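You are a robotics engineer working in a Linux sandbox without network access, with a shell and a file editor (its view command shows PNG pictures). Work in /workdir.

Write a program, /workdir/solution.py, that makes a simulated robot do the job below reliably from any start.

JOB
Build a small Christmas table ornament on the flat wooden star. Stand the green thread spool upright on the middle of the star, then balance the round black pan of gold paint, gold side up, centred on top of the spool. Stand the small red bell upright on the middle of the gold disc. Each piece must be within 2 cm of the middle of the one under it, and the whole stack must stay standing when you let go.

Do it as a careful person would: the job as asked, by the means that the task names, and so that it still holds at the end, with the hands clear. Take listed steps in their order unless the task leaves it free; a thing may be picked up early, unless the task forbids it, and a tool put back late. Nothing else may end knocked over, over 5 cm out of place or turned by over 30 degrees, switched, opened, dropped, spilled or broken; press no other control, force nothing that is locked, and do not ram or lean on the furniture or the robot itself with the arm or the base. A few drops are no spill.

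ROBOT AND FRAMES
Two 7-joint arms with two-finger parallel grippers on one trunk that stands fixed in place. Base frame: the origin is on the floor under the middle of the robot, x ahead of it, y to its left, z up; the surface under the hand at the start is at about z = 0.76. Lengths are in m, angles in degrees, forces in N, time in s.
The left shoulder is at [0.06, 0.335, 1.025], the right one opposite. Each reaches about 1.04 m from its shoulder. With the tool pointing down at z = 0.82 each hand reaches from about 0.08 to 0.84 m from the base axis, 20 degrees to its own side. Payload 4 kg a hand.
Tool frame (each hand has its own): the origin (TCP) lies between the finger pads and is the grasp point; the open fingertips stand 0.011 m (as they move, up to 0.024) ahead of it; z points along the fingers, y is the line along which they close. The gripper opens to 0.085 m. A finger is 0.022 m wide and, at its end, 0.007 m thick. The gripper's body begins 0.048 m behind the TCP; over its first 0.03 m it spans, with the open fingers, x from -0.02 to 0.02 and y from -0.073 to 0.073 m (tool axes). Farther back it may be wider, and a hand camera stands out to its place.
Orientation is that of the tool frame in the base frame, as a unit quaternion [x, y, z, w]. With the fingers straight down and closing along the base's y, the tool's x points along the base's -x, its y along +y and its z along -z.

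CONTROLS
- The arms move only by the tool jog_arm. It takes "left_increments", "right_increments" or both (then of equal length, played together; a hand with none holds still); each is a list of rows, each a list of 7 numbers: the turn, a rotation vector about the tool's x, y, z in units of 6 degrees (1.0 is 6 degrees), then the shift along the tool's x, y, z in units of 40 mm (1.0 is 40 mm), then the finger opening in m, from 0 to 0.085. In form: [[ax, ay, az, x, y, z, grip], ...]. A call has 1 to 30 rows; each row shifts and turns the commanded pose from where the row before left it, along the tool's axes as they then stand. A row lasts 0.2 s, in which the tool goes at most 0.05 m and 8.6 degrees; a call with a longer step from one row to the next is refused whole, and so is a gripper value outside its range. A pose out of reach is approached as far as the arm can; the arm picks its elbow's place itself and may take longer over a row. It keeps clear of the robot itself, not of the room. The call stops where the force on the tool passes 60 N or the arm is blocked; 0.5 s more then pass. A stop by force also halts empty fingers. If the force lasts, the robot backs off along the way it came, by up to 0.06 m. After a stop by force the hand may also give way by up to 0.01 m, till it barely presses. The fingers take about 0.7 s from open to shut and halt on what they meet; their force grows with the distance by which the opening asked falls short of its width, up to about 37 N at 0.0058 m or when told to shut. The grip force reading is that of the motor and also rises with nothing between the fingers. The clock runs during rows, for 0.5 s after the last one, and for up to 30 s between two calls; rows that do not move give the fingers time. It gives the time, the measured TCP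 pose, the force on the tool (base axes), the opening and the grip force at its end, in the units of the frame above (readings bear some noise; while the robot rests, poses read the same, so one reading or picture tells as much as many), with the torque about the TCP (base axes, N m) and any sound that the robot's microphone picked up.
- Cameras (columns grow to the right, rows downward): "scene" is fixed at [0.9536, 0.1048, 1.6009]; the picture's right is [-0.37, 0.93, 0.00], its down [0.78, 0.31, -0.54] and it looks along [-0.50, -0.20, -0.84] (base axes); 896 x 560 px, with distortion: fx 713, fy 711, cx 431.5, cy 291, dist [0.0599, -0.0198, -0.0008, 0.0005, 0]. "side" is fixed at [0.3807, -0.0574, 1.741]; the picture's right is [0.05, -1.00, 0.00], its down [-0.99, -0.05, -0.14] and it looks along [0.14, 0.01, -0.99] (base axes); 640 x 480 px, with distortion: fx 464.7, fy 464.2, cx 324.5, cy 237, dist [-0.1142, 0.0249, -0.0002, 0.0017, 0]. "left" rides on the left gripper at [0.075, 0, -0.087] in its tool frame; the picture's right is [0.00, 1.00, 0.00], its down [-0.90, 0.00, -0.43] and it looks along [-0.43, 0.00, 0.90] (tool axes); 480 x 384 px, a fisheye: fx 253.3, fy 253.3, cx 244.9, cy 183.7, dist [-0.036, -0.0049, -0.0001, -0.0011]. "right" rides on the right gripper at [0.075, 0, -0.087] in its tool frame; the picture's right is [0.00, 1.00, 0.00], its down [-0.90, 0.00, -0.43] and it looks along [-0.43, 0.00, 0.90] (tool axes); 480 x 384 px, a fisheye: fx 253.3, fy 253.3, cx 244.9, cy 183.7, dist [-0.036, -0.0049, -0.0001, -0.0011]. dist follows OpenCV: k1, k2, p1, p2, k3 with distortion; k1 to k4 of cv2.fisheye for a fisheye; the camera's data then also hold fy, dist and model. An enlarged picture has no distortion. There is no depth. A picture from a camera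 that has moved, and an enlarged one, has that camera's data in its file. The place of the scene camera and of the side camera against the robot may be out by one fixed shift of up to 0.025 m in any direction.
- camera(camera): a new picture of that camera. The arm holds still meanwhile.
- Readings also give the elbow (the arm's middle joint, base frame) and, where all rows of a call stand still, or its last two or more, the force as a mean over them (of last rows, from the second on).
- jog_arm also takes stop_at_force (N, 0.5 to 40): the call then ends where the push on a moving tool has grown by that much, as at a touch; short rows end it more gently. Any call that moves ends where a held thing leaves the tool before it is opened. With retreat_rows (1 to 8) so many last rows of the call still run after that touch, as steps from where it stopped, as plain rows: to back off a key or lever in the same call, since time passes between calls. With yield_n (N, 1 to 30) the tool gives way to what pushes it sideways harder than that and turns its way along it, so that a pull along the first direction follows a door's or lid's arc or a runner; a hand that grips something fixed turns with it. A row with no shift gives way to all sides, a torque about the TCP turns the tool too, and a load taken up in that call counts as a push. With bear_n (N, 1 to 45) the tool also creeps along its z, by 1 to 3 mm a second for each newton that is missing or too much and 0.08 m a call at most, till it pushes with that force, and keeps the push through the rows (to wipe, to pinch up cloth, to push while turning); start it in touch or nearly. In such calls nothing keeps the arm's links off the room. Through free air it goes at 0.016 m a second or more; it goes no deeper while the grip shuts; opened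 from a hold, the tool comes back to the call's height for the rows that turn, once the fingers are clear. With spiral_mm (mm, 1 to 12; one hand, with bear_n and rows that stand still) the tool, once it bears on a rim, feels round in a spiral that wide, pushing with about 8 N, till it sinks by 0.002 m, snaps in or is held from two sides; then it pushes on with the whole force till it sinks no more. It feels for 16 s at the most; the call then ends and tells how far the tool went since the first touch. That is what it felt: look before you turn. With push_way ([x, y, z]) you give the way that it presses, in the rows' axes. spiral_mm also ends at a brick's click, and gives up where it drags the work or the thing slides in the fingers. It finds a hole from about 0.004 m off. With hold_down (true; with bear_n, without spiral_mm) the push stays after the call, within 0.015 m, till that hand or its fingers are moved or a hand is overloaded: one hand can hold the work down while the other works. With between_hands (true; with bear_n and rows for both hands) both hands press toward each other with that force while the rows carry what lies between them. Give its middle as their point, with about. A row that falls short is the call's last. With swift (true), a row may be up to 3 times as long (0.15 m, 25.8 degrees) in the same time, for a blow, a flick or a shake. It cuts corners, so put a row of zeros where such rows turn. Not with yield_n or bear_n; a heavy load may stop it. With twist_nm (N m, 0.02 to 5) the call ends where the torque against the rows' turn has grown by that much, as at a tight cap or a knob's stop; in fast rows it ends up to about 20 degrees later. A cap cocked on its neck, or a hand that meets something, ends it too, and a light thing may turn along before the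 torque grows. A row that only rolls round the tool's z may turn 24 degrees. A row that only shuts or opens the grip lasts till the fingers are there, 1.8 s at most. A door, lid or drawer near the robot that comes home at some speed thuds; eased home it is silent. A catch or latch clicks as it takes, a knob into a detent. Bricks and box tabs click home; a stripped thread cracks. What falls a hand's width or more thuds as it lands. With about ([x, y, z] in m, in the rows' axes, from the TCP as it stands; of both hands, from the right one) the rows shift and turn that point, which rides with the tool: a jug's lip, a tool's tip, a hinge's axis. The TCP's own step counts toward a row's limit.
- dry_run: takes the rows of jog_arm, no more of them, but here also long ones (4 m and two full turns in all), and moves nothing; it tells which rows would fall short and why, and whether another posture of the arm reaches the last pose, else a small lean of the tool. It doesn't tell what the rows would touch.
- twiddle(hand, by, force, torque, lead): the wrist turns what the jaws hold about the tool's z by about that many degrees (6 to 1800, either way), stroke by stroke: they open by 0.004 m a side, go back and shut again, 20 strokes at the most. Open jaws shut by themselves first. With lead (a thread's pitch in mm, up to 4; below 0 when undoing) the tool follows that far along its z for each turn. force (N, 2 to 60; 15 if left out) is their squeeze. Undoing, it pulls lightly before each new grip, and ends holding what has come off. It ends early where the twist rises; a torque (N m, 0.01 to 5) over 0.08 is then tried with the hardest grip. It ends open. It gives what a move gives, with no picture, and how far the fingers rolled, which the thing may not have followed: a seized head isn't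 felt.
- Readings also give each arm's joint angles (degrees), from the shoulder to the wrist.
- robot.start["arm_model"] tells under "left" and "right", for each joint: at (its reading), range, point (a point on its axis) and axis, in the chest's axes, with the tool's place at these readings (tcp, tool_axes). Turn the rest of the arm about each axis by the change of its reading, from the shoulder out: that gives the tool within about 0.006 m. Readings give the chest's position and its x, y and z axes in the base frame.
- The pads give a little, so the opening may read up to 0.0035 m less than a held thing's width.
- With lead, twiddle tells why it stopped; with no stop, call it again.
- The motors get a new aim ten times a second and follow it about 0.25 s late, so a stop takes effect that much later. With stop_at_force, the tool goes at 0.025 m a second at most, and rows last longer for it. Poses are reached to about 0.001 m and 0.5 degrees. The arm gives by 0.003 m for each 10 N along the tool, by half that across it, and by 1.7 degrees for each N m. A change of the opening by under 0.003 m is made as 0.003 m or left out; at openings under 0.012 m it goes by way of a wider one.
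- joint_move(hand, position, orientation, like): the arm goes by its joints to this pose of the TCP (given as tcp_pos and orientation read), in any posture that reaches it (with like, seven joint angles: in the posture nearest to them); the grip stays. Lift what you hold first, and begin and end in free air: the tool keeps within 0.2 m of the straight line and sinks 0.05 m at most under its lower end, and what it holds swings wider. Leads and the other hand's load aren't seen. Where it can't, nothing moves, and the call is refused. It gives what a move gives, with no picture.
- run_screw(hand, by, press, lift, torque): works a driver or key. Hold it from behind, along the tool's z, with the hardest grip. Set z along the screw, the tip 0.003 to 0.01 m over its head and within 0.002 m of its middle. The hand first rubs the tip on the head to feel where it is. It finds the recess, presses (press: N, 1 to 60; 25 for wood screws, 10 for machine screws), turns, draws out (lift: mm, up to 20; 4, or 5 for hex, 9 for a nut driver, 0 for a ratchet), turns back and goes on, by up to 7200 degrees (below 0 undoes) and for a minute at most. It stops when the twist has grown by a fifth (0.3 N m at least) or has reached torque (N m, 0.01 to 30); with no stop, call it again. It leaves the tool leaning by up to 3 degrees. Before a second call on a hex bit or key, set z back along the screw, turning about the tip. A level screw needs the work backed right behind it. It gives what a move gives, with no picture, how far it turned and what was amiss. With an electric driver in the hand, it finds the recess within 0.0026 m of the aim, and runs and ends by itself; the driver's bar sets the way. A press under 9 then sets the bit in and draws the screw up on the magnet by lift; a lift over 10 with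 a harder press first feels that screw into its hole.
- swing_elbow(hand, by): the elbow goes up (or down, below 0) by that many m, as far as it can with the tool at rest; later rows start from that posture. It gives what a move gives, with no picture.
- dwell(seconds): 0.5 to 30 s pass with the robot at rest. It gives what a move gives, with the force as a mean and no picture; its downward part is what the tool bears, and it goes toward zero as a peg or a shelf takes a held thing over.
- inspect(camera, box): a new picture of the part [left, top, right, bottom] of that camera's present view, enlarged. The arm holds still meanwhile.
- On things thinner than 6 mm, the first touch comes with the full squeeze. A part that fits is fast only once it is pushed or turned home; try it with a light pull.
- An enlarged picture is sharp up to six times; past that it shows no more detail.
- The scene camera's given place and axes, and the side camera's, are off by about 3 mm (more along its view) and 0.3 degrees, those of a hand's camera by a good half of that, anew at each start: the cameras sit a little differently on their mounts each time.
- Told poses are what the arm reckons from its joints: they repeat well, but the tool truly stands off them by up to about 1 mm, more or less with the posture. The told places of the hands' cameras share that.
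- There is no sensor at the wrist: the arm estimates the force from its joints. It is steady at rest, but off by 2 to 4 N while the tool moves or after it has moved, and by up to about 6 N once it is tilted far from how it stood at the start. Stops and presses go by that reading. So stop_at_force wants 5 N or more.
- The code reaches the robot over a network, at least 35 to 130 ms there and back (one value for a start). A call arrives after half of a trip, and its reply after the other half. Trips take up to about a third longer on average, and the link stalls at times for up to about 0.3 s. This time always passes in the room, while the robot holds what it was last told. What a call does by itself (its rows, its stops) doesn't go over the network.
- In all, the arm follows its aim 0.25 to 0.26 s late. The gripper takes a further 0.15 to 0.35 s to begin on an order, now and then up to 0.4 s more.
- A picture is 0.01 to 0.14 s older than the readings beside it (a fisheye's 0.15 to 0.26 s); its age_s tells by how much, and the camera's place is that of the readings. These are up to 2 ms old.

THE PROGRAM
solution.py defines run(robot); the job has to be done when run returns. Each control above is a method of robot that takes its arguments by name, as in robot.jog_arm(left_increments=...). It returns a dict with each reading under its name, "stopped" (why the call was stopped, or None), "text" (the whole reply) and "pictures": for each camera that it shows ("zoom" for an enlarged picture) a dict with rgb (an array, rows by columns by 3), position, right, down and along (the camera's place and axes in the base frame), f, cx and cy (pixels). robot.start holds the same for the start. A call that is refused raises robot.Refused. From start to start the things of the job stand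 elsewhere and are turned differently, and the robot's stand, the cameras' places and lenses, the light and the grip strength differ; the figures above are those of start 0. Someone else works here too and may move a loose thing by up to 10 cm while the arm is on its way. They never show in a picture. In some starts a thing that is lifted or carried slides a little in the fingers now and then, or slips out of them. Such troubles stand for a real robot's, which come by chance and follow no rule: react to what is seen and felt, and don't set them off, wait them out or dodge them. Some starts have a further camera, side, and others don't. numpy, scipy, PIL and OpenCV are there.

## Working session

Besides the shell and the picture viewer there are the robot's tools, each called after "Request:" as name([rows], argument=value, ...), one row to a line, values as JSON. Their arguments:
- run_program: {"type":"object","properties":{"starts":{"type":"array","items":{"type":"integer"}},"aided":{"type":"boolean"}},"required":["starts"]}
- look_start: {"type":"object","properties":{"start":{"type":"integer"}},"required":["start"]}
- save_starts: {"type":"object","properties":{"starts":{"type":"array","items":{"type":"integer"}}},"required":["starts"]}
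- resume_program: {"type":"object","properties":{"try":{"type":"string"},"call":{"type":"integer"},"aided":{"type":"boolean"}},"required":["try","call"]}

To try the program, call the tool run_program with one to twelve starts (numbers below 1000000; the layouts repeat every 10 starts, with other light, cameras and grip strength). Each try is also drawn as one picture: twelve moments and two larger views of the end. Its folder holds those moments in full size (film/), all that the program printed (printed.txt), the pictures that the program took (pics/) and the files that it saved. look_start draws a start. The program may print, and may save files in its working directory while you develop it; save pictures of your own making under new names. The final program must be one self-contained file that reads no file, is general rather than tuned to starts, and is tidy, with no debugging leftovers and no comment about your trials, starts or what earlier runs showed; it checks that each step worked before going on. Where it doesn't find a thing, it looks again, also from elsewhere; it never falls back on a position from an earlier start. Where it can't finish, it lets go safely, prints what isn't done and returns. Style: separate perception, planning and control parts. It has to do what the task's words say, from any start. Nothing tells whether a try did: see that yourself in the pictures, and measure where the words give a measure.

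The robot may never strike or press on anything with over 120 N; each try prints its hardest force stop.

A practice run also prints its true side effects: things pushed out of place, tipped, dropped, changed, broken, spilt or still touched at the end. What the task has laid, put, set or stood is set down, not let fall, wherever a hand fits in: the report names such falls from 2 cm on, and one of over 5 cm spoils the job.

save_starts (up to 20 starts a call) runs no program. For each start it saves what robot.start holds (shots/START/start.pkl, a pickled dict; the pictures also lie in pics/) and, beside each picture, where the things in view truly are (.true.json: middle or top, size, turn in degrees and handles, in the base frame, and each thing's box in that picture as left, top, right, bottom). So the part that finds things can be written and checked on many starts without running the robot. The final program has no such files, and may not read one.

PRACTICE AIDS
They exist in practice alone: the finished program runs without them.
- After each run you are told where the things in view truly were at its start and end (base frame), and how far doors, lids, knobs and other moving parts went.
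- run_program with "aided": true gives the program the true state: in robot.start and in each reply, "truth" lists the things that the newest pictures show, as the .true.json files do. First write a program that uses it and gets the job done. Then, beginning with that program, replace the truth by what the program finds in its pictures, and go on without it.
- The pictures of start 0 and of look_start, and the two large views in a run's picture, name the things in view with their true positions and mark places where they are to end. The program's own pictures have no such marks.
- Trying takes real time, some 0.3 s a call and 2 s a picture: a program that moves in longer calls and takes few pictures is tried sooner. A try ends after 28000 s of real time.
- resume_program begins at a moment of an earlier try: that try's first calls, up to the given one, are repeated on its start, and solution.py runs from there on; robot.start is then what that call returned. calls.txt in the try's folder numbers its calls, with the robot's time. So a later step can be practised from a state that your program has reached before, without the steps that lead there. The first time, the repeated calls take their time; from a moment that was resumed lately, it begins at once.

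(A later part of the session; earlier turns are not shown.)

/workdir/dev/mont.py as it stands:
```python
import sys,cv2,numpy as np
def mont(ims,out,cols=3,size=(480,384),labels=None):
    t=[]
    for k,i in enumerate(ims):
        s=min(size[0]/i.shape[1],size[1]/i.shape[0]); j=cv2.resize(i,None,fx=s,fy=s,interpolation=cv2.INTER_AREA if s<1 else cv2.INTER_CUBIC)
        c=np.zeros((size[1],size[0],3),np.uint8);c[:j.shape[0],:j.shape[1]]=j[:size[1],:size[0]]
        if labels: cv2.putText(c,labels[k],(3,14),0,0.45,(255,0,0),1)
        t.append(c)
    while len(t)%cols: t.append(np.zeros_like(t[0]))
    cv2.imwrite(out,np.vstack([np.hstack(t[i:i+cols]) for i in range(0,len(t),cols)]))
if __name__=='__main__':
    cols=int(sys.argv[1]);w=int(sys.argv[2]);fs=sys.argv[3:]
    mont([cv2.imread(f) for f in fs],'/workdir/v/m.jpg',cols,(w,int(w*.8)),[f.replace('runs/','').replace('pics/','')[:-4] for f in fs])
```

View /workdir/v/a.jpg

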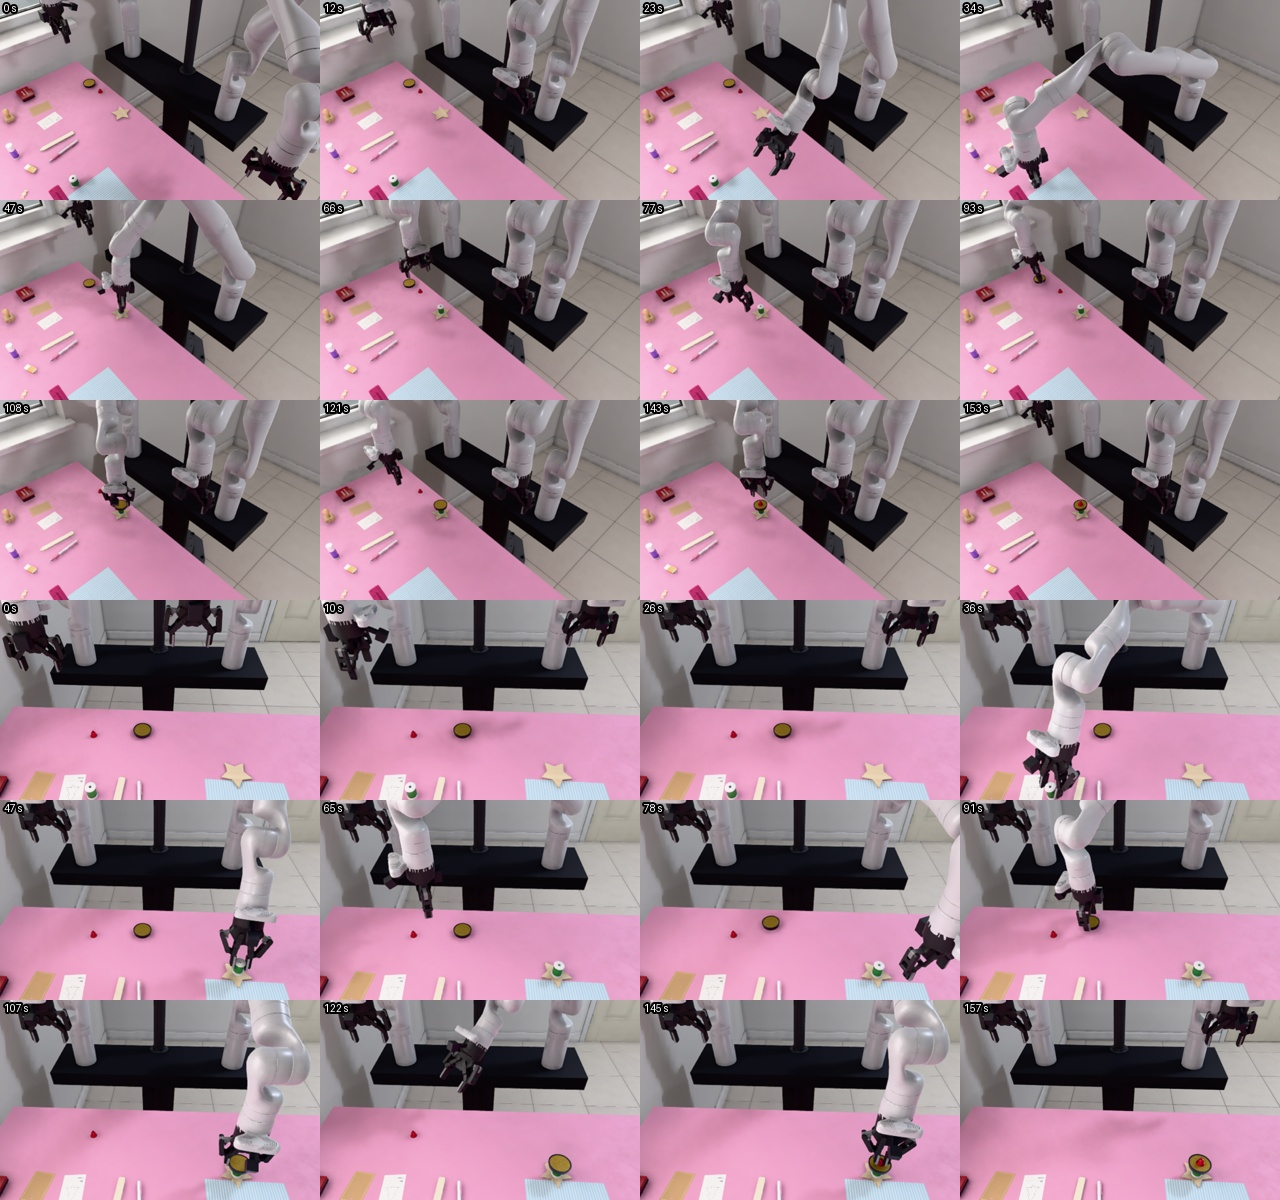

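View /workdir/v/b.jpg

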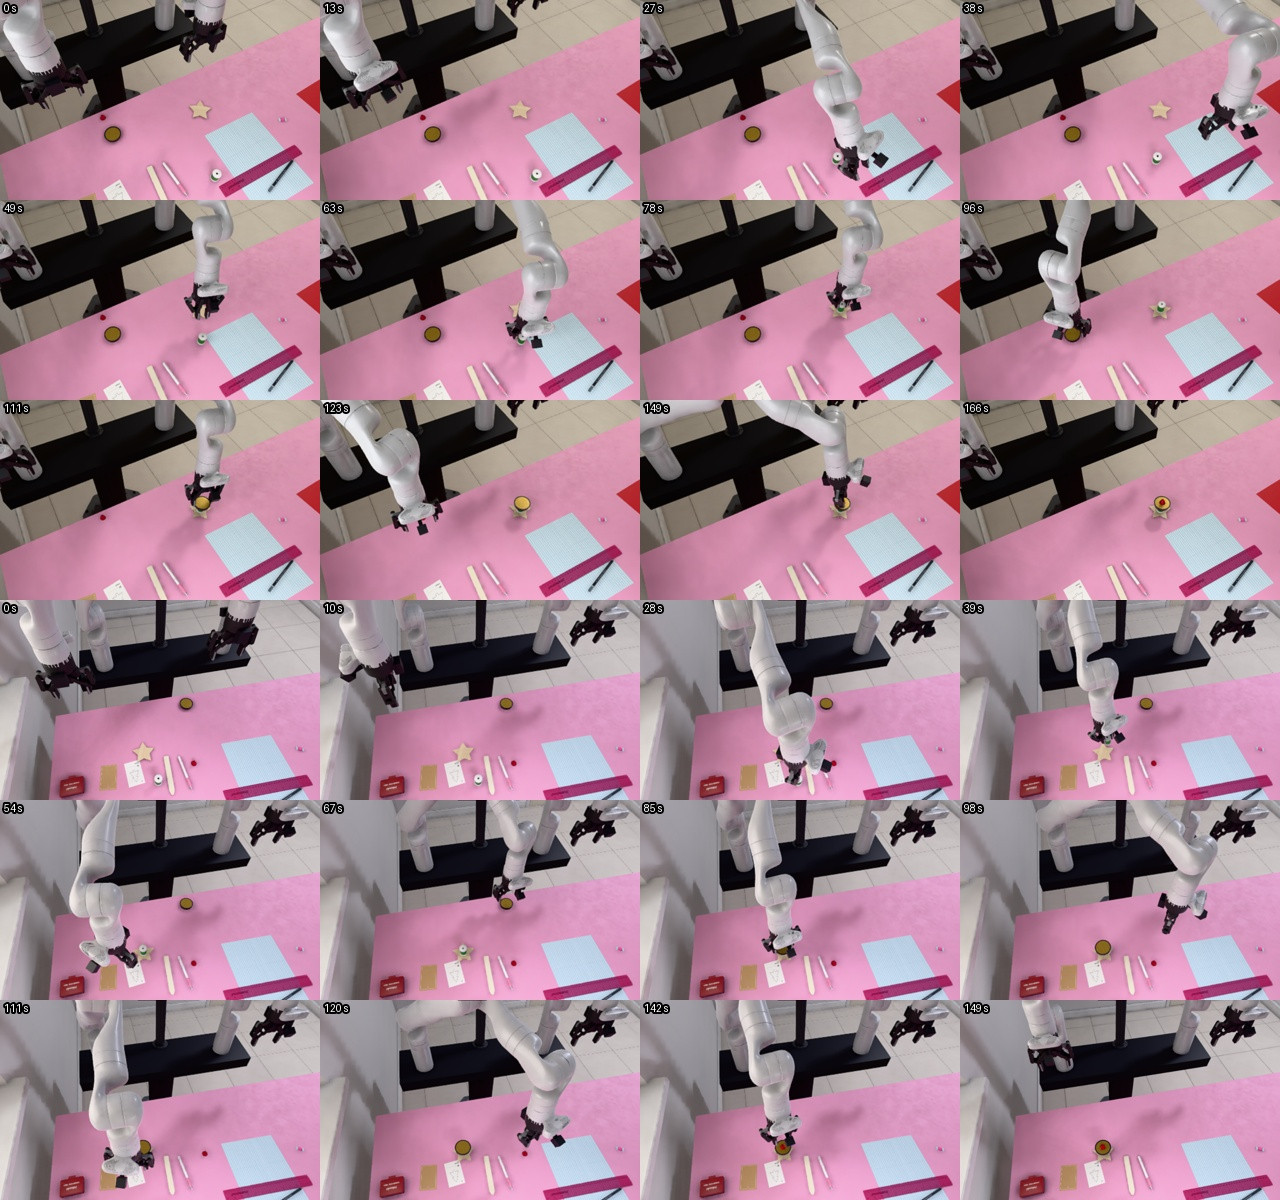

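Request:
run_program(starts=[4820,7731,19452,23883,50614,66095,81276,90347,123458,345679])

```text
start 4820: the program ran to its end; ended at 133 s after 102 calls; force stops 0; side effects: none; picture: runs/023_start4820/film.png
truly, at the start (base frame, m): thread spool middle [0.716, 0.105, 0.781], turned -147.0 degrees; wooden star middle [0.448, 0.085, 0.762], turned 33.0 degrees; gold paint pan middle [0.767, -0.194, 0.766], turned 148.0 degrees; bell ornament middle [0.53, -0.099, 0.769], turned 8.0 degrees; gift tag middle [0.72, -0.21, 0.76], its own corners [[0.673, -0.184, 0.76], [0.678, -0.244, 0.76], [0.767, -0.236, 0.76], [0.762, -0.176, 0.76]], 100% lying open; gift tag middle [0.715, -0.305, 0.76], its own corners [[0.674, -0.27, 0.76], [0.667, -0.329, 0.76], [0.756, -0.34, 0.76], [0.763, -0.281, 0.76]], 100% lying open; paper burnisher middle [0.752, -0.085, 0.763], turned -4.0 degrees; creasing pen middle [0.76, -0.024, 0.765], turned 6.0 degrees; ink pad lid middle [0.724, -0.43, 0.777], turned to -0.0 degrees (shut 0.0, open 150.0); ink pad middle [0.725, -0.43, 0.767], turned -90.0 degrees; star stamp middle [0.84, -0.33, 0.79], turned -98.0 degrees; glue stick cap middle [0.9, -0.12, 0.831], turned -90.0 degrees; bonbon charm middle [0.754, 0.44, 0.763], turned -117.0 degrees; striped card middle [0.825, 0.255, 0.76], its own corners [[0.675, 0.364, 0.76], [0.673, 0.15, 0.76], [0.97, 0.146, 0.76], [0.972, 0.361, 0.76]], 100% lying open; glue stick middle [0.9, -0.12, 0.797], turned -90.0 degrees
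truly, at the end (base frame, m): thread spool middle [0.449, 0.081, 0.786], turned -163.0 degrees; wooden star middle [0.448, 0.085, 0.762], turned 33.0 degrees; gold paint pan middle [0.449, 0.083, 0.813], turned -171.0 degrees; bell ornament middle [0.448, 0.083, 0.828], turned 21.0 degrees
truly, parts that move: ink pad lid turns from 0 (shut) to 150 (open) degrees: -0 at the start, -0 to -0 on the way, -0 at the end
The ornament stands.

start 7731: the program ran to its end; ended at 152 s after 127 calls; force stops 0; side effects: none; picture: runs/023_start7731/film.png
truly, at the start (base frame, m): thread spool middle [0.721, -0.003, 0.781], turned 142.0 degrees; wooden star middle [0.546, -0.217, 0.762], turned 59.0 degrees; gold paint pan middle [0.546, -0.387, 0.765], turned 19.0 degrees; bell ornament middle [0.465, 0.13, 0.769], turned -173.0 degrees; gift tag middle [0.665, -0.355, 0.76], its own corners [[0.624, -0.32, 0.76], [0.617, -0.379, 0.76], [0.706, -0.39, 0.76], [0.713, -0.331, 0.76]], 100% lying open; ink pad lid middle [0.674, -0.48, 0.777], turned to -0.0 degrees (shut 0.0, open 150.0); gift tag middle [0.67, -0.26, 0.76], its own corners [[0.623, -0.234, 0.76], [0.628, -0.294, 0.76], [0.717, -0.286, 0.76], [0.712, -0.226, 0.76]], 100% lying open; ink pad middle [0.675, -0.48, 0.767], turned -90.0 degrees; star stamp middle [0.79, -0.38, 0.79], turned -98.0 degrees; striped card middle [0.775, 0.205, 0.76], its own corners [[0.625, 0.314, 0.76], [0.623, 0.1, 0.76], [0.92, 0.096, 0.76], [0.922, 0.311, 0.76]], 100% lying open; paper burnisher middle [0.702, -0.135, 0.763], turned -4.0 degrees; creasing pen middle [0.71, -0.074, 0.765], turned 6.0 degrees; ruler middle [0.814, 0.195, 0.761], turned -91.0 degrees; bonbon charm middle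 [0.704, 0.39, 0.763], turned -117.0 degrees; glue stick cap middle [0.85, -0.17, 0.831], turned -90.0 degrees; graphite pencil middle [0.857, 0.237, 0.764], turned 106.0 degrees
truly, at the end (base frame, m): thread spool middle [0.55, -0.22, 0.786], turned 134.0 degrees; wooden star middle [0.546, -0.217, 0.762], turned 59.0 degrees; gold paint pan middle [0.55, -0.22, 0.813], turned 34.0 degrees; bell ornament middle [0.55, -0.222, 0.828], turned 174.0 degrees; gift tag middle [0.665, -0.355, 0.76], its own corners [[0.624, -0.32, 0.76], [0.617, -0.379, 0.76], [0.706, -0.39, 0.76], [0.713, -0.331, 0.76]], 100% lying open; gift tag middle [0.67, -0.26, 0.76], its own corners [[0.623, -0.234, 0.76], [0.628, -0.294, 0.76], [0.717, -0.286, 0.76], [0.712, -0.226, 0.76]], 100% lying open; ink pad lid middle [0.674, -0.48, 0.777], turned to -0.0 degrees (shut 0.0, open 150.0); ink pad middle [0.675, -0.48, 0.767], turned -90.0 degrees; bonbon charm middle [0.704, 0.39, 0.763], turned -117.0 degrees
truly, parts that move: ink pad lid turns from 0 (shut) to 150 (open) degrees: -0 at the start, -0 to -0 on the way, -0 at the end
Looking again: the paint pan slipped out of the fingers
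The ornament stands.

start 19452: the program ran to its end; ended at 132 s after 102 calls; force stops 0; side effects: none; picture: runs/023_start19452/film.png
truly, at the start (base frame, m): thread spool middle [0.651, 0.161, 0.781], turned 166.0 degrees; wooden star middle [0.525, -0.031, 0.762], turned 62.0 degrees; gold paint pan middle [0.578, 0.094, 0.765], turned 114.0 degrees; bell ornament middle [0.601, -0.222, 0.769], turned -169.0 degrees; gift tag middle [0.72, -0.21, 0.76], its own corners [[0.673, -0.184, 0.76], [0.678, -0.244, 0.76], [0.767, -0.236, 0.76], [0.762, -0.176, 0.76]], 100% lying open; paper burnisher middle [0.752, -0.085, 0.763], turned -4.0 degrees; creasing pen middle [0.76, -0.024, 0.765], turned 6.0 degrees; gift tag middle [0.715, -0.305, 0.76], its own corners [[0.674, -0.27, 0.76], [0.667, -0.329, 0.76], [0.756, -0.34, 0.76], [0.763, -0.281, 0.76]], 100% lying open; striped card middle [0.825, 0.254, 0.76], its own corners [[0.675, 0.364, 0.76], [0.673, 0.15, 0.76], [0.97, 0.146, 0.76], [0.972, 0.361, 0.76]], 100% lying open; glue stick cap middle [0.9, -0.12, 0.831], turned -90.0 degrees; bonbon charm middle [0.754, 0.44, 0.763], turned -117.0 degrees; ink pad lid middle [0.724, -0.43, 0.777], turned to -0.0 degrees (shut 0.0, open 150.0); ink pad middle [0.725, -0.43, 0.767], turned -90.0 degrees; glue stick middle [0.9, -0.12, 0.797], turned -90.0 degrees; star stamp middle [0.84, -0.33, 0.79], turned -98.0 degrees; ruler middle [0.864, 0.245, 0.761], turned -91.0 degrees
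truly, at the end (base frame, m): thread spool middle [0.531, -0.034, 0.786], turned 136.0 degrees; wooden star middle [0.525, -0.031, 0.762], turned 62.0 degrees; gold paint pan middle [0.532, -0.034, 0.813], turned 107.0 degrees; bell ornament middle [0.534, -0.035, 0.828], turned -125.0 degrees
truly, parts that move: ink pad lid turns from 0 (shut) to 150 (open) degrees: -0 at the start, -0 to -0 on the way, -0 at the end
The ornament stands.

start 23883: the program ran to its end; ended at 142 s after 119 calls; force stops 0; side effects: none; picture: runs/023_start23883/film.png
truly, at the start (base frame, m): thread spool middle [0.793, 0.067, 0.781], turned 163.0 degrees; wooden star middle [0.705, -0.148, 0.763], turned -85.0 degrees; gold paint pan middle [0.638, -0.3, 0.765], turned -128.0 degrees; bell ornament middle [0.424, 0.024, 0.769], turned -38.0 degrees; gift tag middle [0.72, -0.21, 0.76], its own corners [[0.673, -0.184, 0.76], [0.678, -0.244, 0.76], [0.767, -0.236, 0.76], [0.762, -0.176, 0.76]], 100% lying open; gift tag middle [0.715, -0.305, 0.76], its own corners [[0.674, -0.27, 0.76], [0.667, -0.329, 0.76], [0.756, -0.34, 0.76], [0.763, -0.281, 0.76]], 100% lying open; ink pad lid middle [0.724, -0.43, 0.777], turned to -0.0 degrees (shut 0.0, open 150.0); paper burnisher middle [0.752, -0.085, 0.763], turned -4.0 degrees; ink pad middle [0.725, -0.43, 0.767], turned -90.0 degrees; creasing pen middle [0.76, -0.024, 0.765], turned 6.0 degrees; striped card middle [0.825, 0.254, 0.76], its own corners [[0.675, 0.364, 0.76], [0.673, 0.15, 0.76], [0.97, 0.146, 0.76], [0.972, 0.361, 0.76]], 100% lying open; star stamp middle [0.84, -0.33, 0.79], turned -98.0 degrees; ruler middle [0.864, 0.245, 0.761], turned -91.0 degrees
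truly, at the end (base frame, m): thread spool middle [0.701, -0.147, 0.786], turned 118.0 degrees; wooden star middle [0.705, -0.148, 0.762], turned -85.0 degrees; gold paint pan middle [0.704, -0.149, 0.813], turned -145.0 degrees; bell ornament middle [0.703, -0.147, 0.828], turned -36.0 degrees
truly, parts that move: ink pad lid turns from 0 (shut) to 150 (open) degrees: -0 at the start, -0 to -0 on the way, -0 at the end
Looking again: the thread spool does not show between the fingers
The ornament stands.

start 50614: the program ran to its end; ended at 131 s after 109 calls; force stops 0; side effects: none; picture: runs/023_start50614/film.png
truly, at the start (base frame, m): thread spool middle [0.748, 0.177, 0.781], turned -73.0 degrees; wooden star middle [0.414, 0.021, 0.762], turned 80.0 degrees; gold paint pan middle [0.41, -0.246, 0.765], turned -110.0 degrees; bell ornament middle [0.403, -0.163, 0.769], turned -110.0 degrees; gift tag middle [0.665, -0.255, 0.76], its own corners [[0.624, -0.22, 0.76], [0.617, -0.279, 0.76], [0.706, -0.29, 0.76], [0.713, -0.231, 0.76]], 100% lying open; gift tag middle [0.67, -0.16, 0.76], its own corners [[0.623, -0.134, 0.76], [0.628, -0.194, 0.76], [0.717, -0.186, 0.76], [0.712, -0.126, 0.76]], 100% lying open; ink pad lid middle [0.674, -0.38, 0.777], turned to -0.0 degrees (shut 0.0, open 150.0); ink pad middle [0.675, -0.38, 0.767], turned -90.0 degrees; striped card middle [0.775, 0.304, 0.76], its own corners [[0.625, 0.414, 0.76], [0.623, 0.2, 0.76], [0.92, 0.196, 0.76], [0.922, 0.411, 0.76]], 100% lying open; star stamp middle [0.79, -0.28, 0.79], turned -98.0 degrees; paper burnisher middle [0.702, -0.035, 0.763], turned -4.0 degrees; creasing pen middle [0.71, 0.026, 0.765], turned 6.0 degrees; bonbon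 charm middle [0.704, 0.49, 0.763], turned -117.0 degrees; ruler middle [0.814, 0.295, 0.761], turned -91.0 degrees; glue stick cap middle [0.85, -0.07, 0.831], turned -90.0 degrees
truly, at the end (base frame, m): thread spool middle [0.417, 0.018, 0.786], turned -131.0 degrees; wooden star middle [0.414, 0.021, 0.762], turned 80.0 degrees; gold paint pan middle [0.417, 0.019, 0.813], turned -62.0 degrees; bell ornament middle [0.416, 0.019, 0.828], turned -100.0 degrees; ink pad lid middle [0.674, -0.38, 0.777], turned to -0.0 degrees (shut 0.0, open 150.0); ink pad middle [0.675, -0.38, 0.767], turned -90.0 degrees; gift tag middle [0.665, -0.255, 0.76], its own corners [[0.624, -0.22, 0.76], [0.617, -0.279, 0.76], [0.706, -0.29, 0.76], [0.713, -0.231, 0.76]], 100% lying open
truly, parts that move: ink pad lid turns from 0 (shut) to 150 (open) degrees: -0 at the start, -0 to -0 on the way, -0 at the end
The ornament stands.

start 66095: the program ran to its end; ended at 124 s after 103 calls; force stops 0; side effects: none; picture: runs/023_start66095/film.png
truly, at the start (base frame, m): thread spool middle [0.645, 0.008, 0.781], turned 46.0 degrees; wooden star middle [0.661, -0.175, 0.763], turned -68.0 degrees; gold paint pan middle [0.54, -0.338, 0.765], turned 150.0 degrees; bell ornament middle [0.511, 0.007, 0.769], turned 22.0 degrees; gift tag middle [0.715, -0.305, 0.76], its own corners [[0.674, -0.27, 0.76], [0.667, -0.329, 0.76], [0.756, -0.34, 0.76], [0.763, -0.281, 0.76]], 100% lying open; ink pad lid middle [0.724, -0.43, 0.777], turned to -0.0 degrees (shut 0.0, open 150.0); ink pad middle [0.725, -0.43, 0.767], turned -90.0 degrees; gift tag middle [0.72, -0.21, 0.76], its own corners [[0.673, -0.184, 0.76], [0.678, -0.244, 0.76],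 [0.767, -0.236, 0.76], [0.762, -0.176, 0.76]], 100% lying open; creasing pen middle [0.76, -0.024, 0.765], turned 6.0 degrees; paper burnisher middle [0.752, -0.085, 0.763], turned -4.0 degrees; star stamp middle [0.84, -0.33, 0.79], turned -98.0 degrees; striped card middle [0.825, 0.254, 0.76], its own corners [[0.675, 0.364, 0.76], [0.673, 0.15, 0.76], [0.97, 0.146, 0.76], [0.972, 0.361, 0.76]], 100% lying open; eraser middle [0.885, -0.035, 0.765], turned -70.0 degrees; ruler middle [0.864, 0.245, 0.761], turned -91.0 degrees; glue stick cap middle [0.9, -0.12, 0.831], turned -90.0 degrees
truly, at the end (base frame, m): thread spool middle [0.651, -0.168, 0.786], turned 7.0 degrees; wooden star middle [0.659, -0.173, 0.762], turned -67.0 degrees; gold paint pan middle [0.651, -0.169, 0.813], turned 114.0 degrees; bell ornament middle [0.651, -0.168, 0.828], turned 23.0 degrees
truly, parts that move: ink pad lid turns from 0 (shut) to 150 (open) degrees: -0 at the start, -0 to -0 on the way, -0 at the end
The ornament stands.

start 81276: the program ran to its end; ended at 160 s after 126 calls; force stops 0; side effects: none; picture: runs/023_start81276/film.png
truly, at the start (base frame, m): thread spool middle [0.736, -0.152, 0.781], turned -4.0 degrees; wooden star middle [0.658, 0.239, 0.763], turned -90.0 degrees; gold paint pan middle [0.505, -0.037, 0.765], turned 30.0 degrees; bell ornament middle [0.527, -0.194, 0.769], turned 135.0 degrees; gift tag middle [0.715, -0.305, 0.76], its own corners [[0.674, -0.27, 0.76], [0.667, -0.329, 0.76], [0.756, -0.34, 0.76], [0.763, -0.281, 0.76]], 100% lying open; ink pad lid middle [0.724, -0.43, 0.777], turned to -0.0 degrees (shut 0.0, open 150.0); gift tag middle [0.72, -0.21, 0.76], its own corners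 [[0.673, -0.184, 0.76], [0.678, -0.244, 0.76], [0.767, -0.236, 0.76], [0.762, -0.176, 0.76]], 100% lying open; ink pad middle [0.725, -0.43, 0.767], turned -90.0 degrees; star stamp middle [0.84, -0.33, 0.79], turned -98.0 degrees; paper burnisher middle [0.752, -0.085, 0.763], turned -4.0 degrees; striped card middle [0.825, 0.254, 0.76], its own corners [[0.675, 0.364, 0.76], [0.673, 0.15, 0.76], [0.97, 0.146, 0.76], [0.972, 0.361, 0.76]], 100% lying open; creasing pen middle [0.76, -0.024, 0.765], turned 6.0 degrees; bonbon charm middle [0.754, 0.44, 0.763], turned -117.0 degrees; glue stick cap middle [0.9, -0.12, 0.831], turned -90.0 degrees; ruler middle [0.864, 0.245, 0.761], turned -91.0 degrees; glue stick middle [0.9, -0.12, 0.797], turned -90.0 degrees
truly, at the end (base frame, m): thread spool middle [0.652, 0.242, 0.786], turned 54.0 degrees; wooden star middle [0.66, 0.239, 0.762], turned -91.0 degrees; gold paint pan middle [0.652, 0.244, 0.813], turned 55.0 degrees; bell ornament middle [0.65, 0.246, 0.828], turned 175.0 degrees
truly, parts that move: ink pad lid turns from 0 (shut) to 150 (open) degrees: -0 at the start, -0 to -0 on the way, -0 at the end
Looking again: the paint pan does not show between the fingers
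The ornament stands.

start 90347: the program ran to its end; ended at 148 s after 119 calls; force stops 0; side effects: none; picture: runs/023_start90347/film.png
truly, at the start (base frame, m): thread spool middle [0.813, 0.092, 0.781], turned 131.0 degrees; wooden star middle [0.573, 0.197, 0.762], turned 55.0 degrees; gold paint pan middle [0.515, -0.141, 0.765], turned -81.0 degrees; bell ornament middle [0.43, -0.146, 0.769], turned 147.0 degrees; gift tag middle [0.72, -0.21, 0.76], its own corners [[0.673, -0.184, 0.76], [0.678, -0.244, 0.76], [0.767, -0.236, 0.76], [0.762, -0.176, 0.76]], 100% lying open; gift tag middle [0.715, -0.305, 0.76], its own corners [[0.674, -0.27, 0.76], [0.667, -0.329, 0.76], [0.756, -0.34, 0.76], [0.763, -0.281, 0.76]], 100% lying open; ink pad lid middle [0.724, -0.43, 0.777], turned to -0.0 degrees (shut 0.0, open 150.0); paper burnisher middle [0.752, -0.085, 0.763], turned -4.0 degrees; ink pad middle [0.725, -0.43, 0.767], turned -90.0 degrees; creasing pen middle [0.76, -0.024, 0.765], turned 6.0 degrees; star stamp middle [0.84, -0.33, 0.79], turned -98.0 degrees; striped card middle [0.825, 0.254, 0.76], its own corners [[0.675, 0.364, 0.76], [0.673, 0.15, 0.76], [0.97, 0.146, 0.76], [0.972, 0.361, 0.76]], 100% lying open; bonbon charm middle [0.754, 0.44, 0.763], turned -117.0 degrees
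truly, at the end (base frame, m): thread spool middle [0.577, 0.194, 0.786], turned 114.0 degrees; wooden star middle [0.573, 0.197, 0.762], turned 55.0 degrees; gold paint pan middle [0.577, 0.195, 0.813], turned -50.0 degrees; bell ornament middle [0.578, 0.196, 0.828], turned 151.0 degrees
truly, parts that move: ink pad lid turns from 0 (shut) to 150 (open) degrees: -0 at the start, -0 to -0 on the way, -0 at the end
Looking again: the thread spool does not show between the fingers
The ornament stands.

start 123458: the program ran to its end; ended at 135 s after 106 calls; force stops 0; side effects: none; picture: runs/023_start123458/film.png
truly, at the start (base frame, m): thread spool middle [0.719, -0.18, 0.781], turned -63.0 degrees; wooden star middle [0.597, -0.217, 0.763], turned 157.0 degrees; gold paint pan middle [0.408, 0.019, 0.765], turned 0.0 degrees; bell ornament middle [0.679, -0.032, 0.769], turned 152.0 degrees; gift tag middle [0.665, -0.355, 0.76], its own corners [[0.624, -0.32, 0.76], [0.617, -0.379, 0.76], [0.706, -0.39, 0.76], [0.713, -0.331, 0.76]], 100% lying open; gift tag middle [0.67, -0.26, 0.76], its own corners [[0.623, -0.234, 0.76], [0.628, -0.294, 0.76], [0.717, -0.286, 0.76], [0.712, -0.226, 0.76]], 100% lying open; ink pad lid middle [0.674, -0.48, 0.777], turned to -0.0 degrees (shut 0.0, open 150.0); ink pad middle [0.675, -0.48, 0.767], turned -90.0 degrees; star stamp middle [0.79, -0.38, 0.79], turned -98.0 degrees; striped card middle [0.775, 0.204, 0.76], its own corners [[0.625, 0.314, 0.76], [0.623, 0.1, 0.76], [0.92, 0.096, 0.76], [0.922, 0.311, 0.76]], 100% lying open; paper burnisher middle [0.702, -0.135, 0.763], turned -4.0 degrees; creasing pen middle [0.71, -0.074, 0.765], turned 6.0 degrees; ruler middle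 [0.814, 0.195, 0.761], turned -91.0 degrees; bonbon charm middle [0.704, 0.39, 0.763], turned -117.0 degrees; glue stick cap middle [0.85, -0.17, 0.831], turned -90.0 degrees; glue stick middle [0.85, -0.17, 0.797], turned -90.0 degrees
truly, at the end (base frame, m): thread spool middle [0.6, -0.215, 0.786], turned -106.0 degrees; wooden star middle [0.597, -0.217, 0.762], turned 157.0 degrees; gold paint pan middle [0.601, -0.216, 0.813], turned -32.0 degrees; bell ornament middle [0.601, -0.218, 0.828], turned 96.0 degrees; gift tag middle [0.665, -0.355, 0.76], its own corners [[0.624, -0.32, 0.76], [0.617, -0.379, 0.76], [0.706, -0.39, 0.76], [0.713, -0.331, 0.76]], 100% lying open; gift tag middle [0.67, -0.26, 0.76], its own corners [[0.623, -0.234, 0.76], [0.628, -0.294, 0.76], [0.717, -0.286, 0.76], [0.712, -0.226, 0.76]], 100% lying open; ink pad lid middle [0.674, -0.48, 0.777], turned to -0.0 degrees (shut 0.0, open 150.0); ink pad middle [0.675, -0.48, 0.767], turned -90.0 degrees; bonbon charm middle [0.704, 0.39, 0.763], turned -117.0 degrees
truly, parts that move: ink pad lid turns from 0 (shut) to 150 (open) degrees: -0 at the start, -0 to -0 on the way, -0 at the end
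The ornament stands.

start 345679: the program ran to its end; ended at 132 s after 104 calls; force stops 0; side effects: none; picture: runs/023_start345679/film.png
truly, at the start (base frame, m): thread spool middle [0.563, 0.086, 0.781], turned 5.0 degrees; wooden star middle [0.628, -0.165, 0.763], turned -115.0 degrees; gold paint pan middle [0.339, -0.211, 0.765], turned -76.0 degrees; bell ornament middle [0.433, 0.035, 0.769], turned 72.0 degrees; gift tag middle [0.62, -0.21, 0.76], its own corners [[0.573, -0.184, 0.76], [0.578, -0.244, 0.76], [0.667, -0.236, 0.76], [0.662, -0.176, 0.76]], 100% lying open; gift tag middle [0.615, -0.305, 0.76], its own corners [[0.574, -0.27, 0.76], [0.567, -0.329, 0.76], [0.656, -0.34, 0.76], [0.663, -0.281, 0.76]], 100% lying open; paper burnisher middle [0.652, -0.085, 0.763], turned -4.0 degrees; ink pad lid middle [0.624, -0.43, 0.777], turned to -0.0 degrees (shut 0.0, open 150.0); ink pad middle [0.625, -0.43, 0.767], turned -90.0 degrees; striped card middle [0.725, 0.254, 0.76], its own corners [[0.575, 0.364, 0.76], [0.573, 0.15, 0.76], [0.87, 0.146, 0.76], [0.872, 0.361, 0.76]], 100% lying open; creasing pen middle [0.66, -0.024, 0.765], turned 6.0 degrees; star stamp middle [0.74, -0.33, 0.79], turned -98.0 degrees; ruler middle [0.764, 0.245, 0.761], turned -91.0 degrees; glue stick cap middle [0.8, -0.12, 0.831], turned -90.0 degrees; glue stick middle [0.8, -0.12, 0.797], turned -90.0 degrees; bonbon charm middle [0.654, 0.44, 0.763], turned -117.0 degrees
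truly, at the end (base frame, m): thread spool middle [0.624, -0.163, 0.786], turned -33.0 degrees; wooden star middle [0.628, -0.166, 0.762], turned -116.0 degrees; gold paint pan middle [0.624, -0.163, 0.813], turned -76.0 degrees; bell ornament middle [0.625, -0.162, 0.828], turned 51.0 degrees; gift tag middle [0.615, -0.305, 0.76], its own corners [[0.574, -0.27, 0.76], [0.567, -0.329, 0.76], [0.656, -0.34, 0.76], [0.663, -0.281, 0.76]], 100% lying open; ink pad lid middle [0.624, -0.43, 0.777], turned to -0.0 degrees (shut 0.0, open 150.0); ink pad middle [0.625, -0.43, 0.767], turned -90.0 degrees; gift tag middle [0.62, -0.21, 0.76], its own corners [[0.572, -0.184, 0.76], [0.577, -0.244, 0.76], [0.667, -0.236, 0.76], [0.662, -0.177, 0.76]], 100% lying open; bonbon charm middle [0.654, 0.44, 0.763], turned -117.0 degrees
truly, parts that move: ink pad lid turns from 0 (shut) to 150 (open) degrees: -0 at the start, -0 to -0 on the way, -0 at the end
The ornament stands.
```

```bash
cd /workdir; python3 dev/mont.py 5 256 $(for r in runs/022_* runs/023_*; do ls $r/pics/*_zoom.png | tail -1; done)
```

```text
(no output)
```

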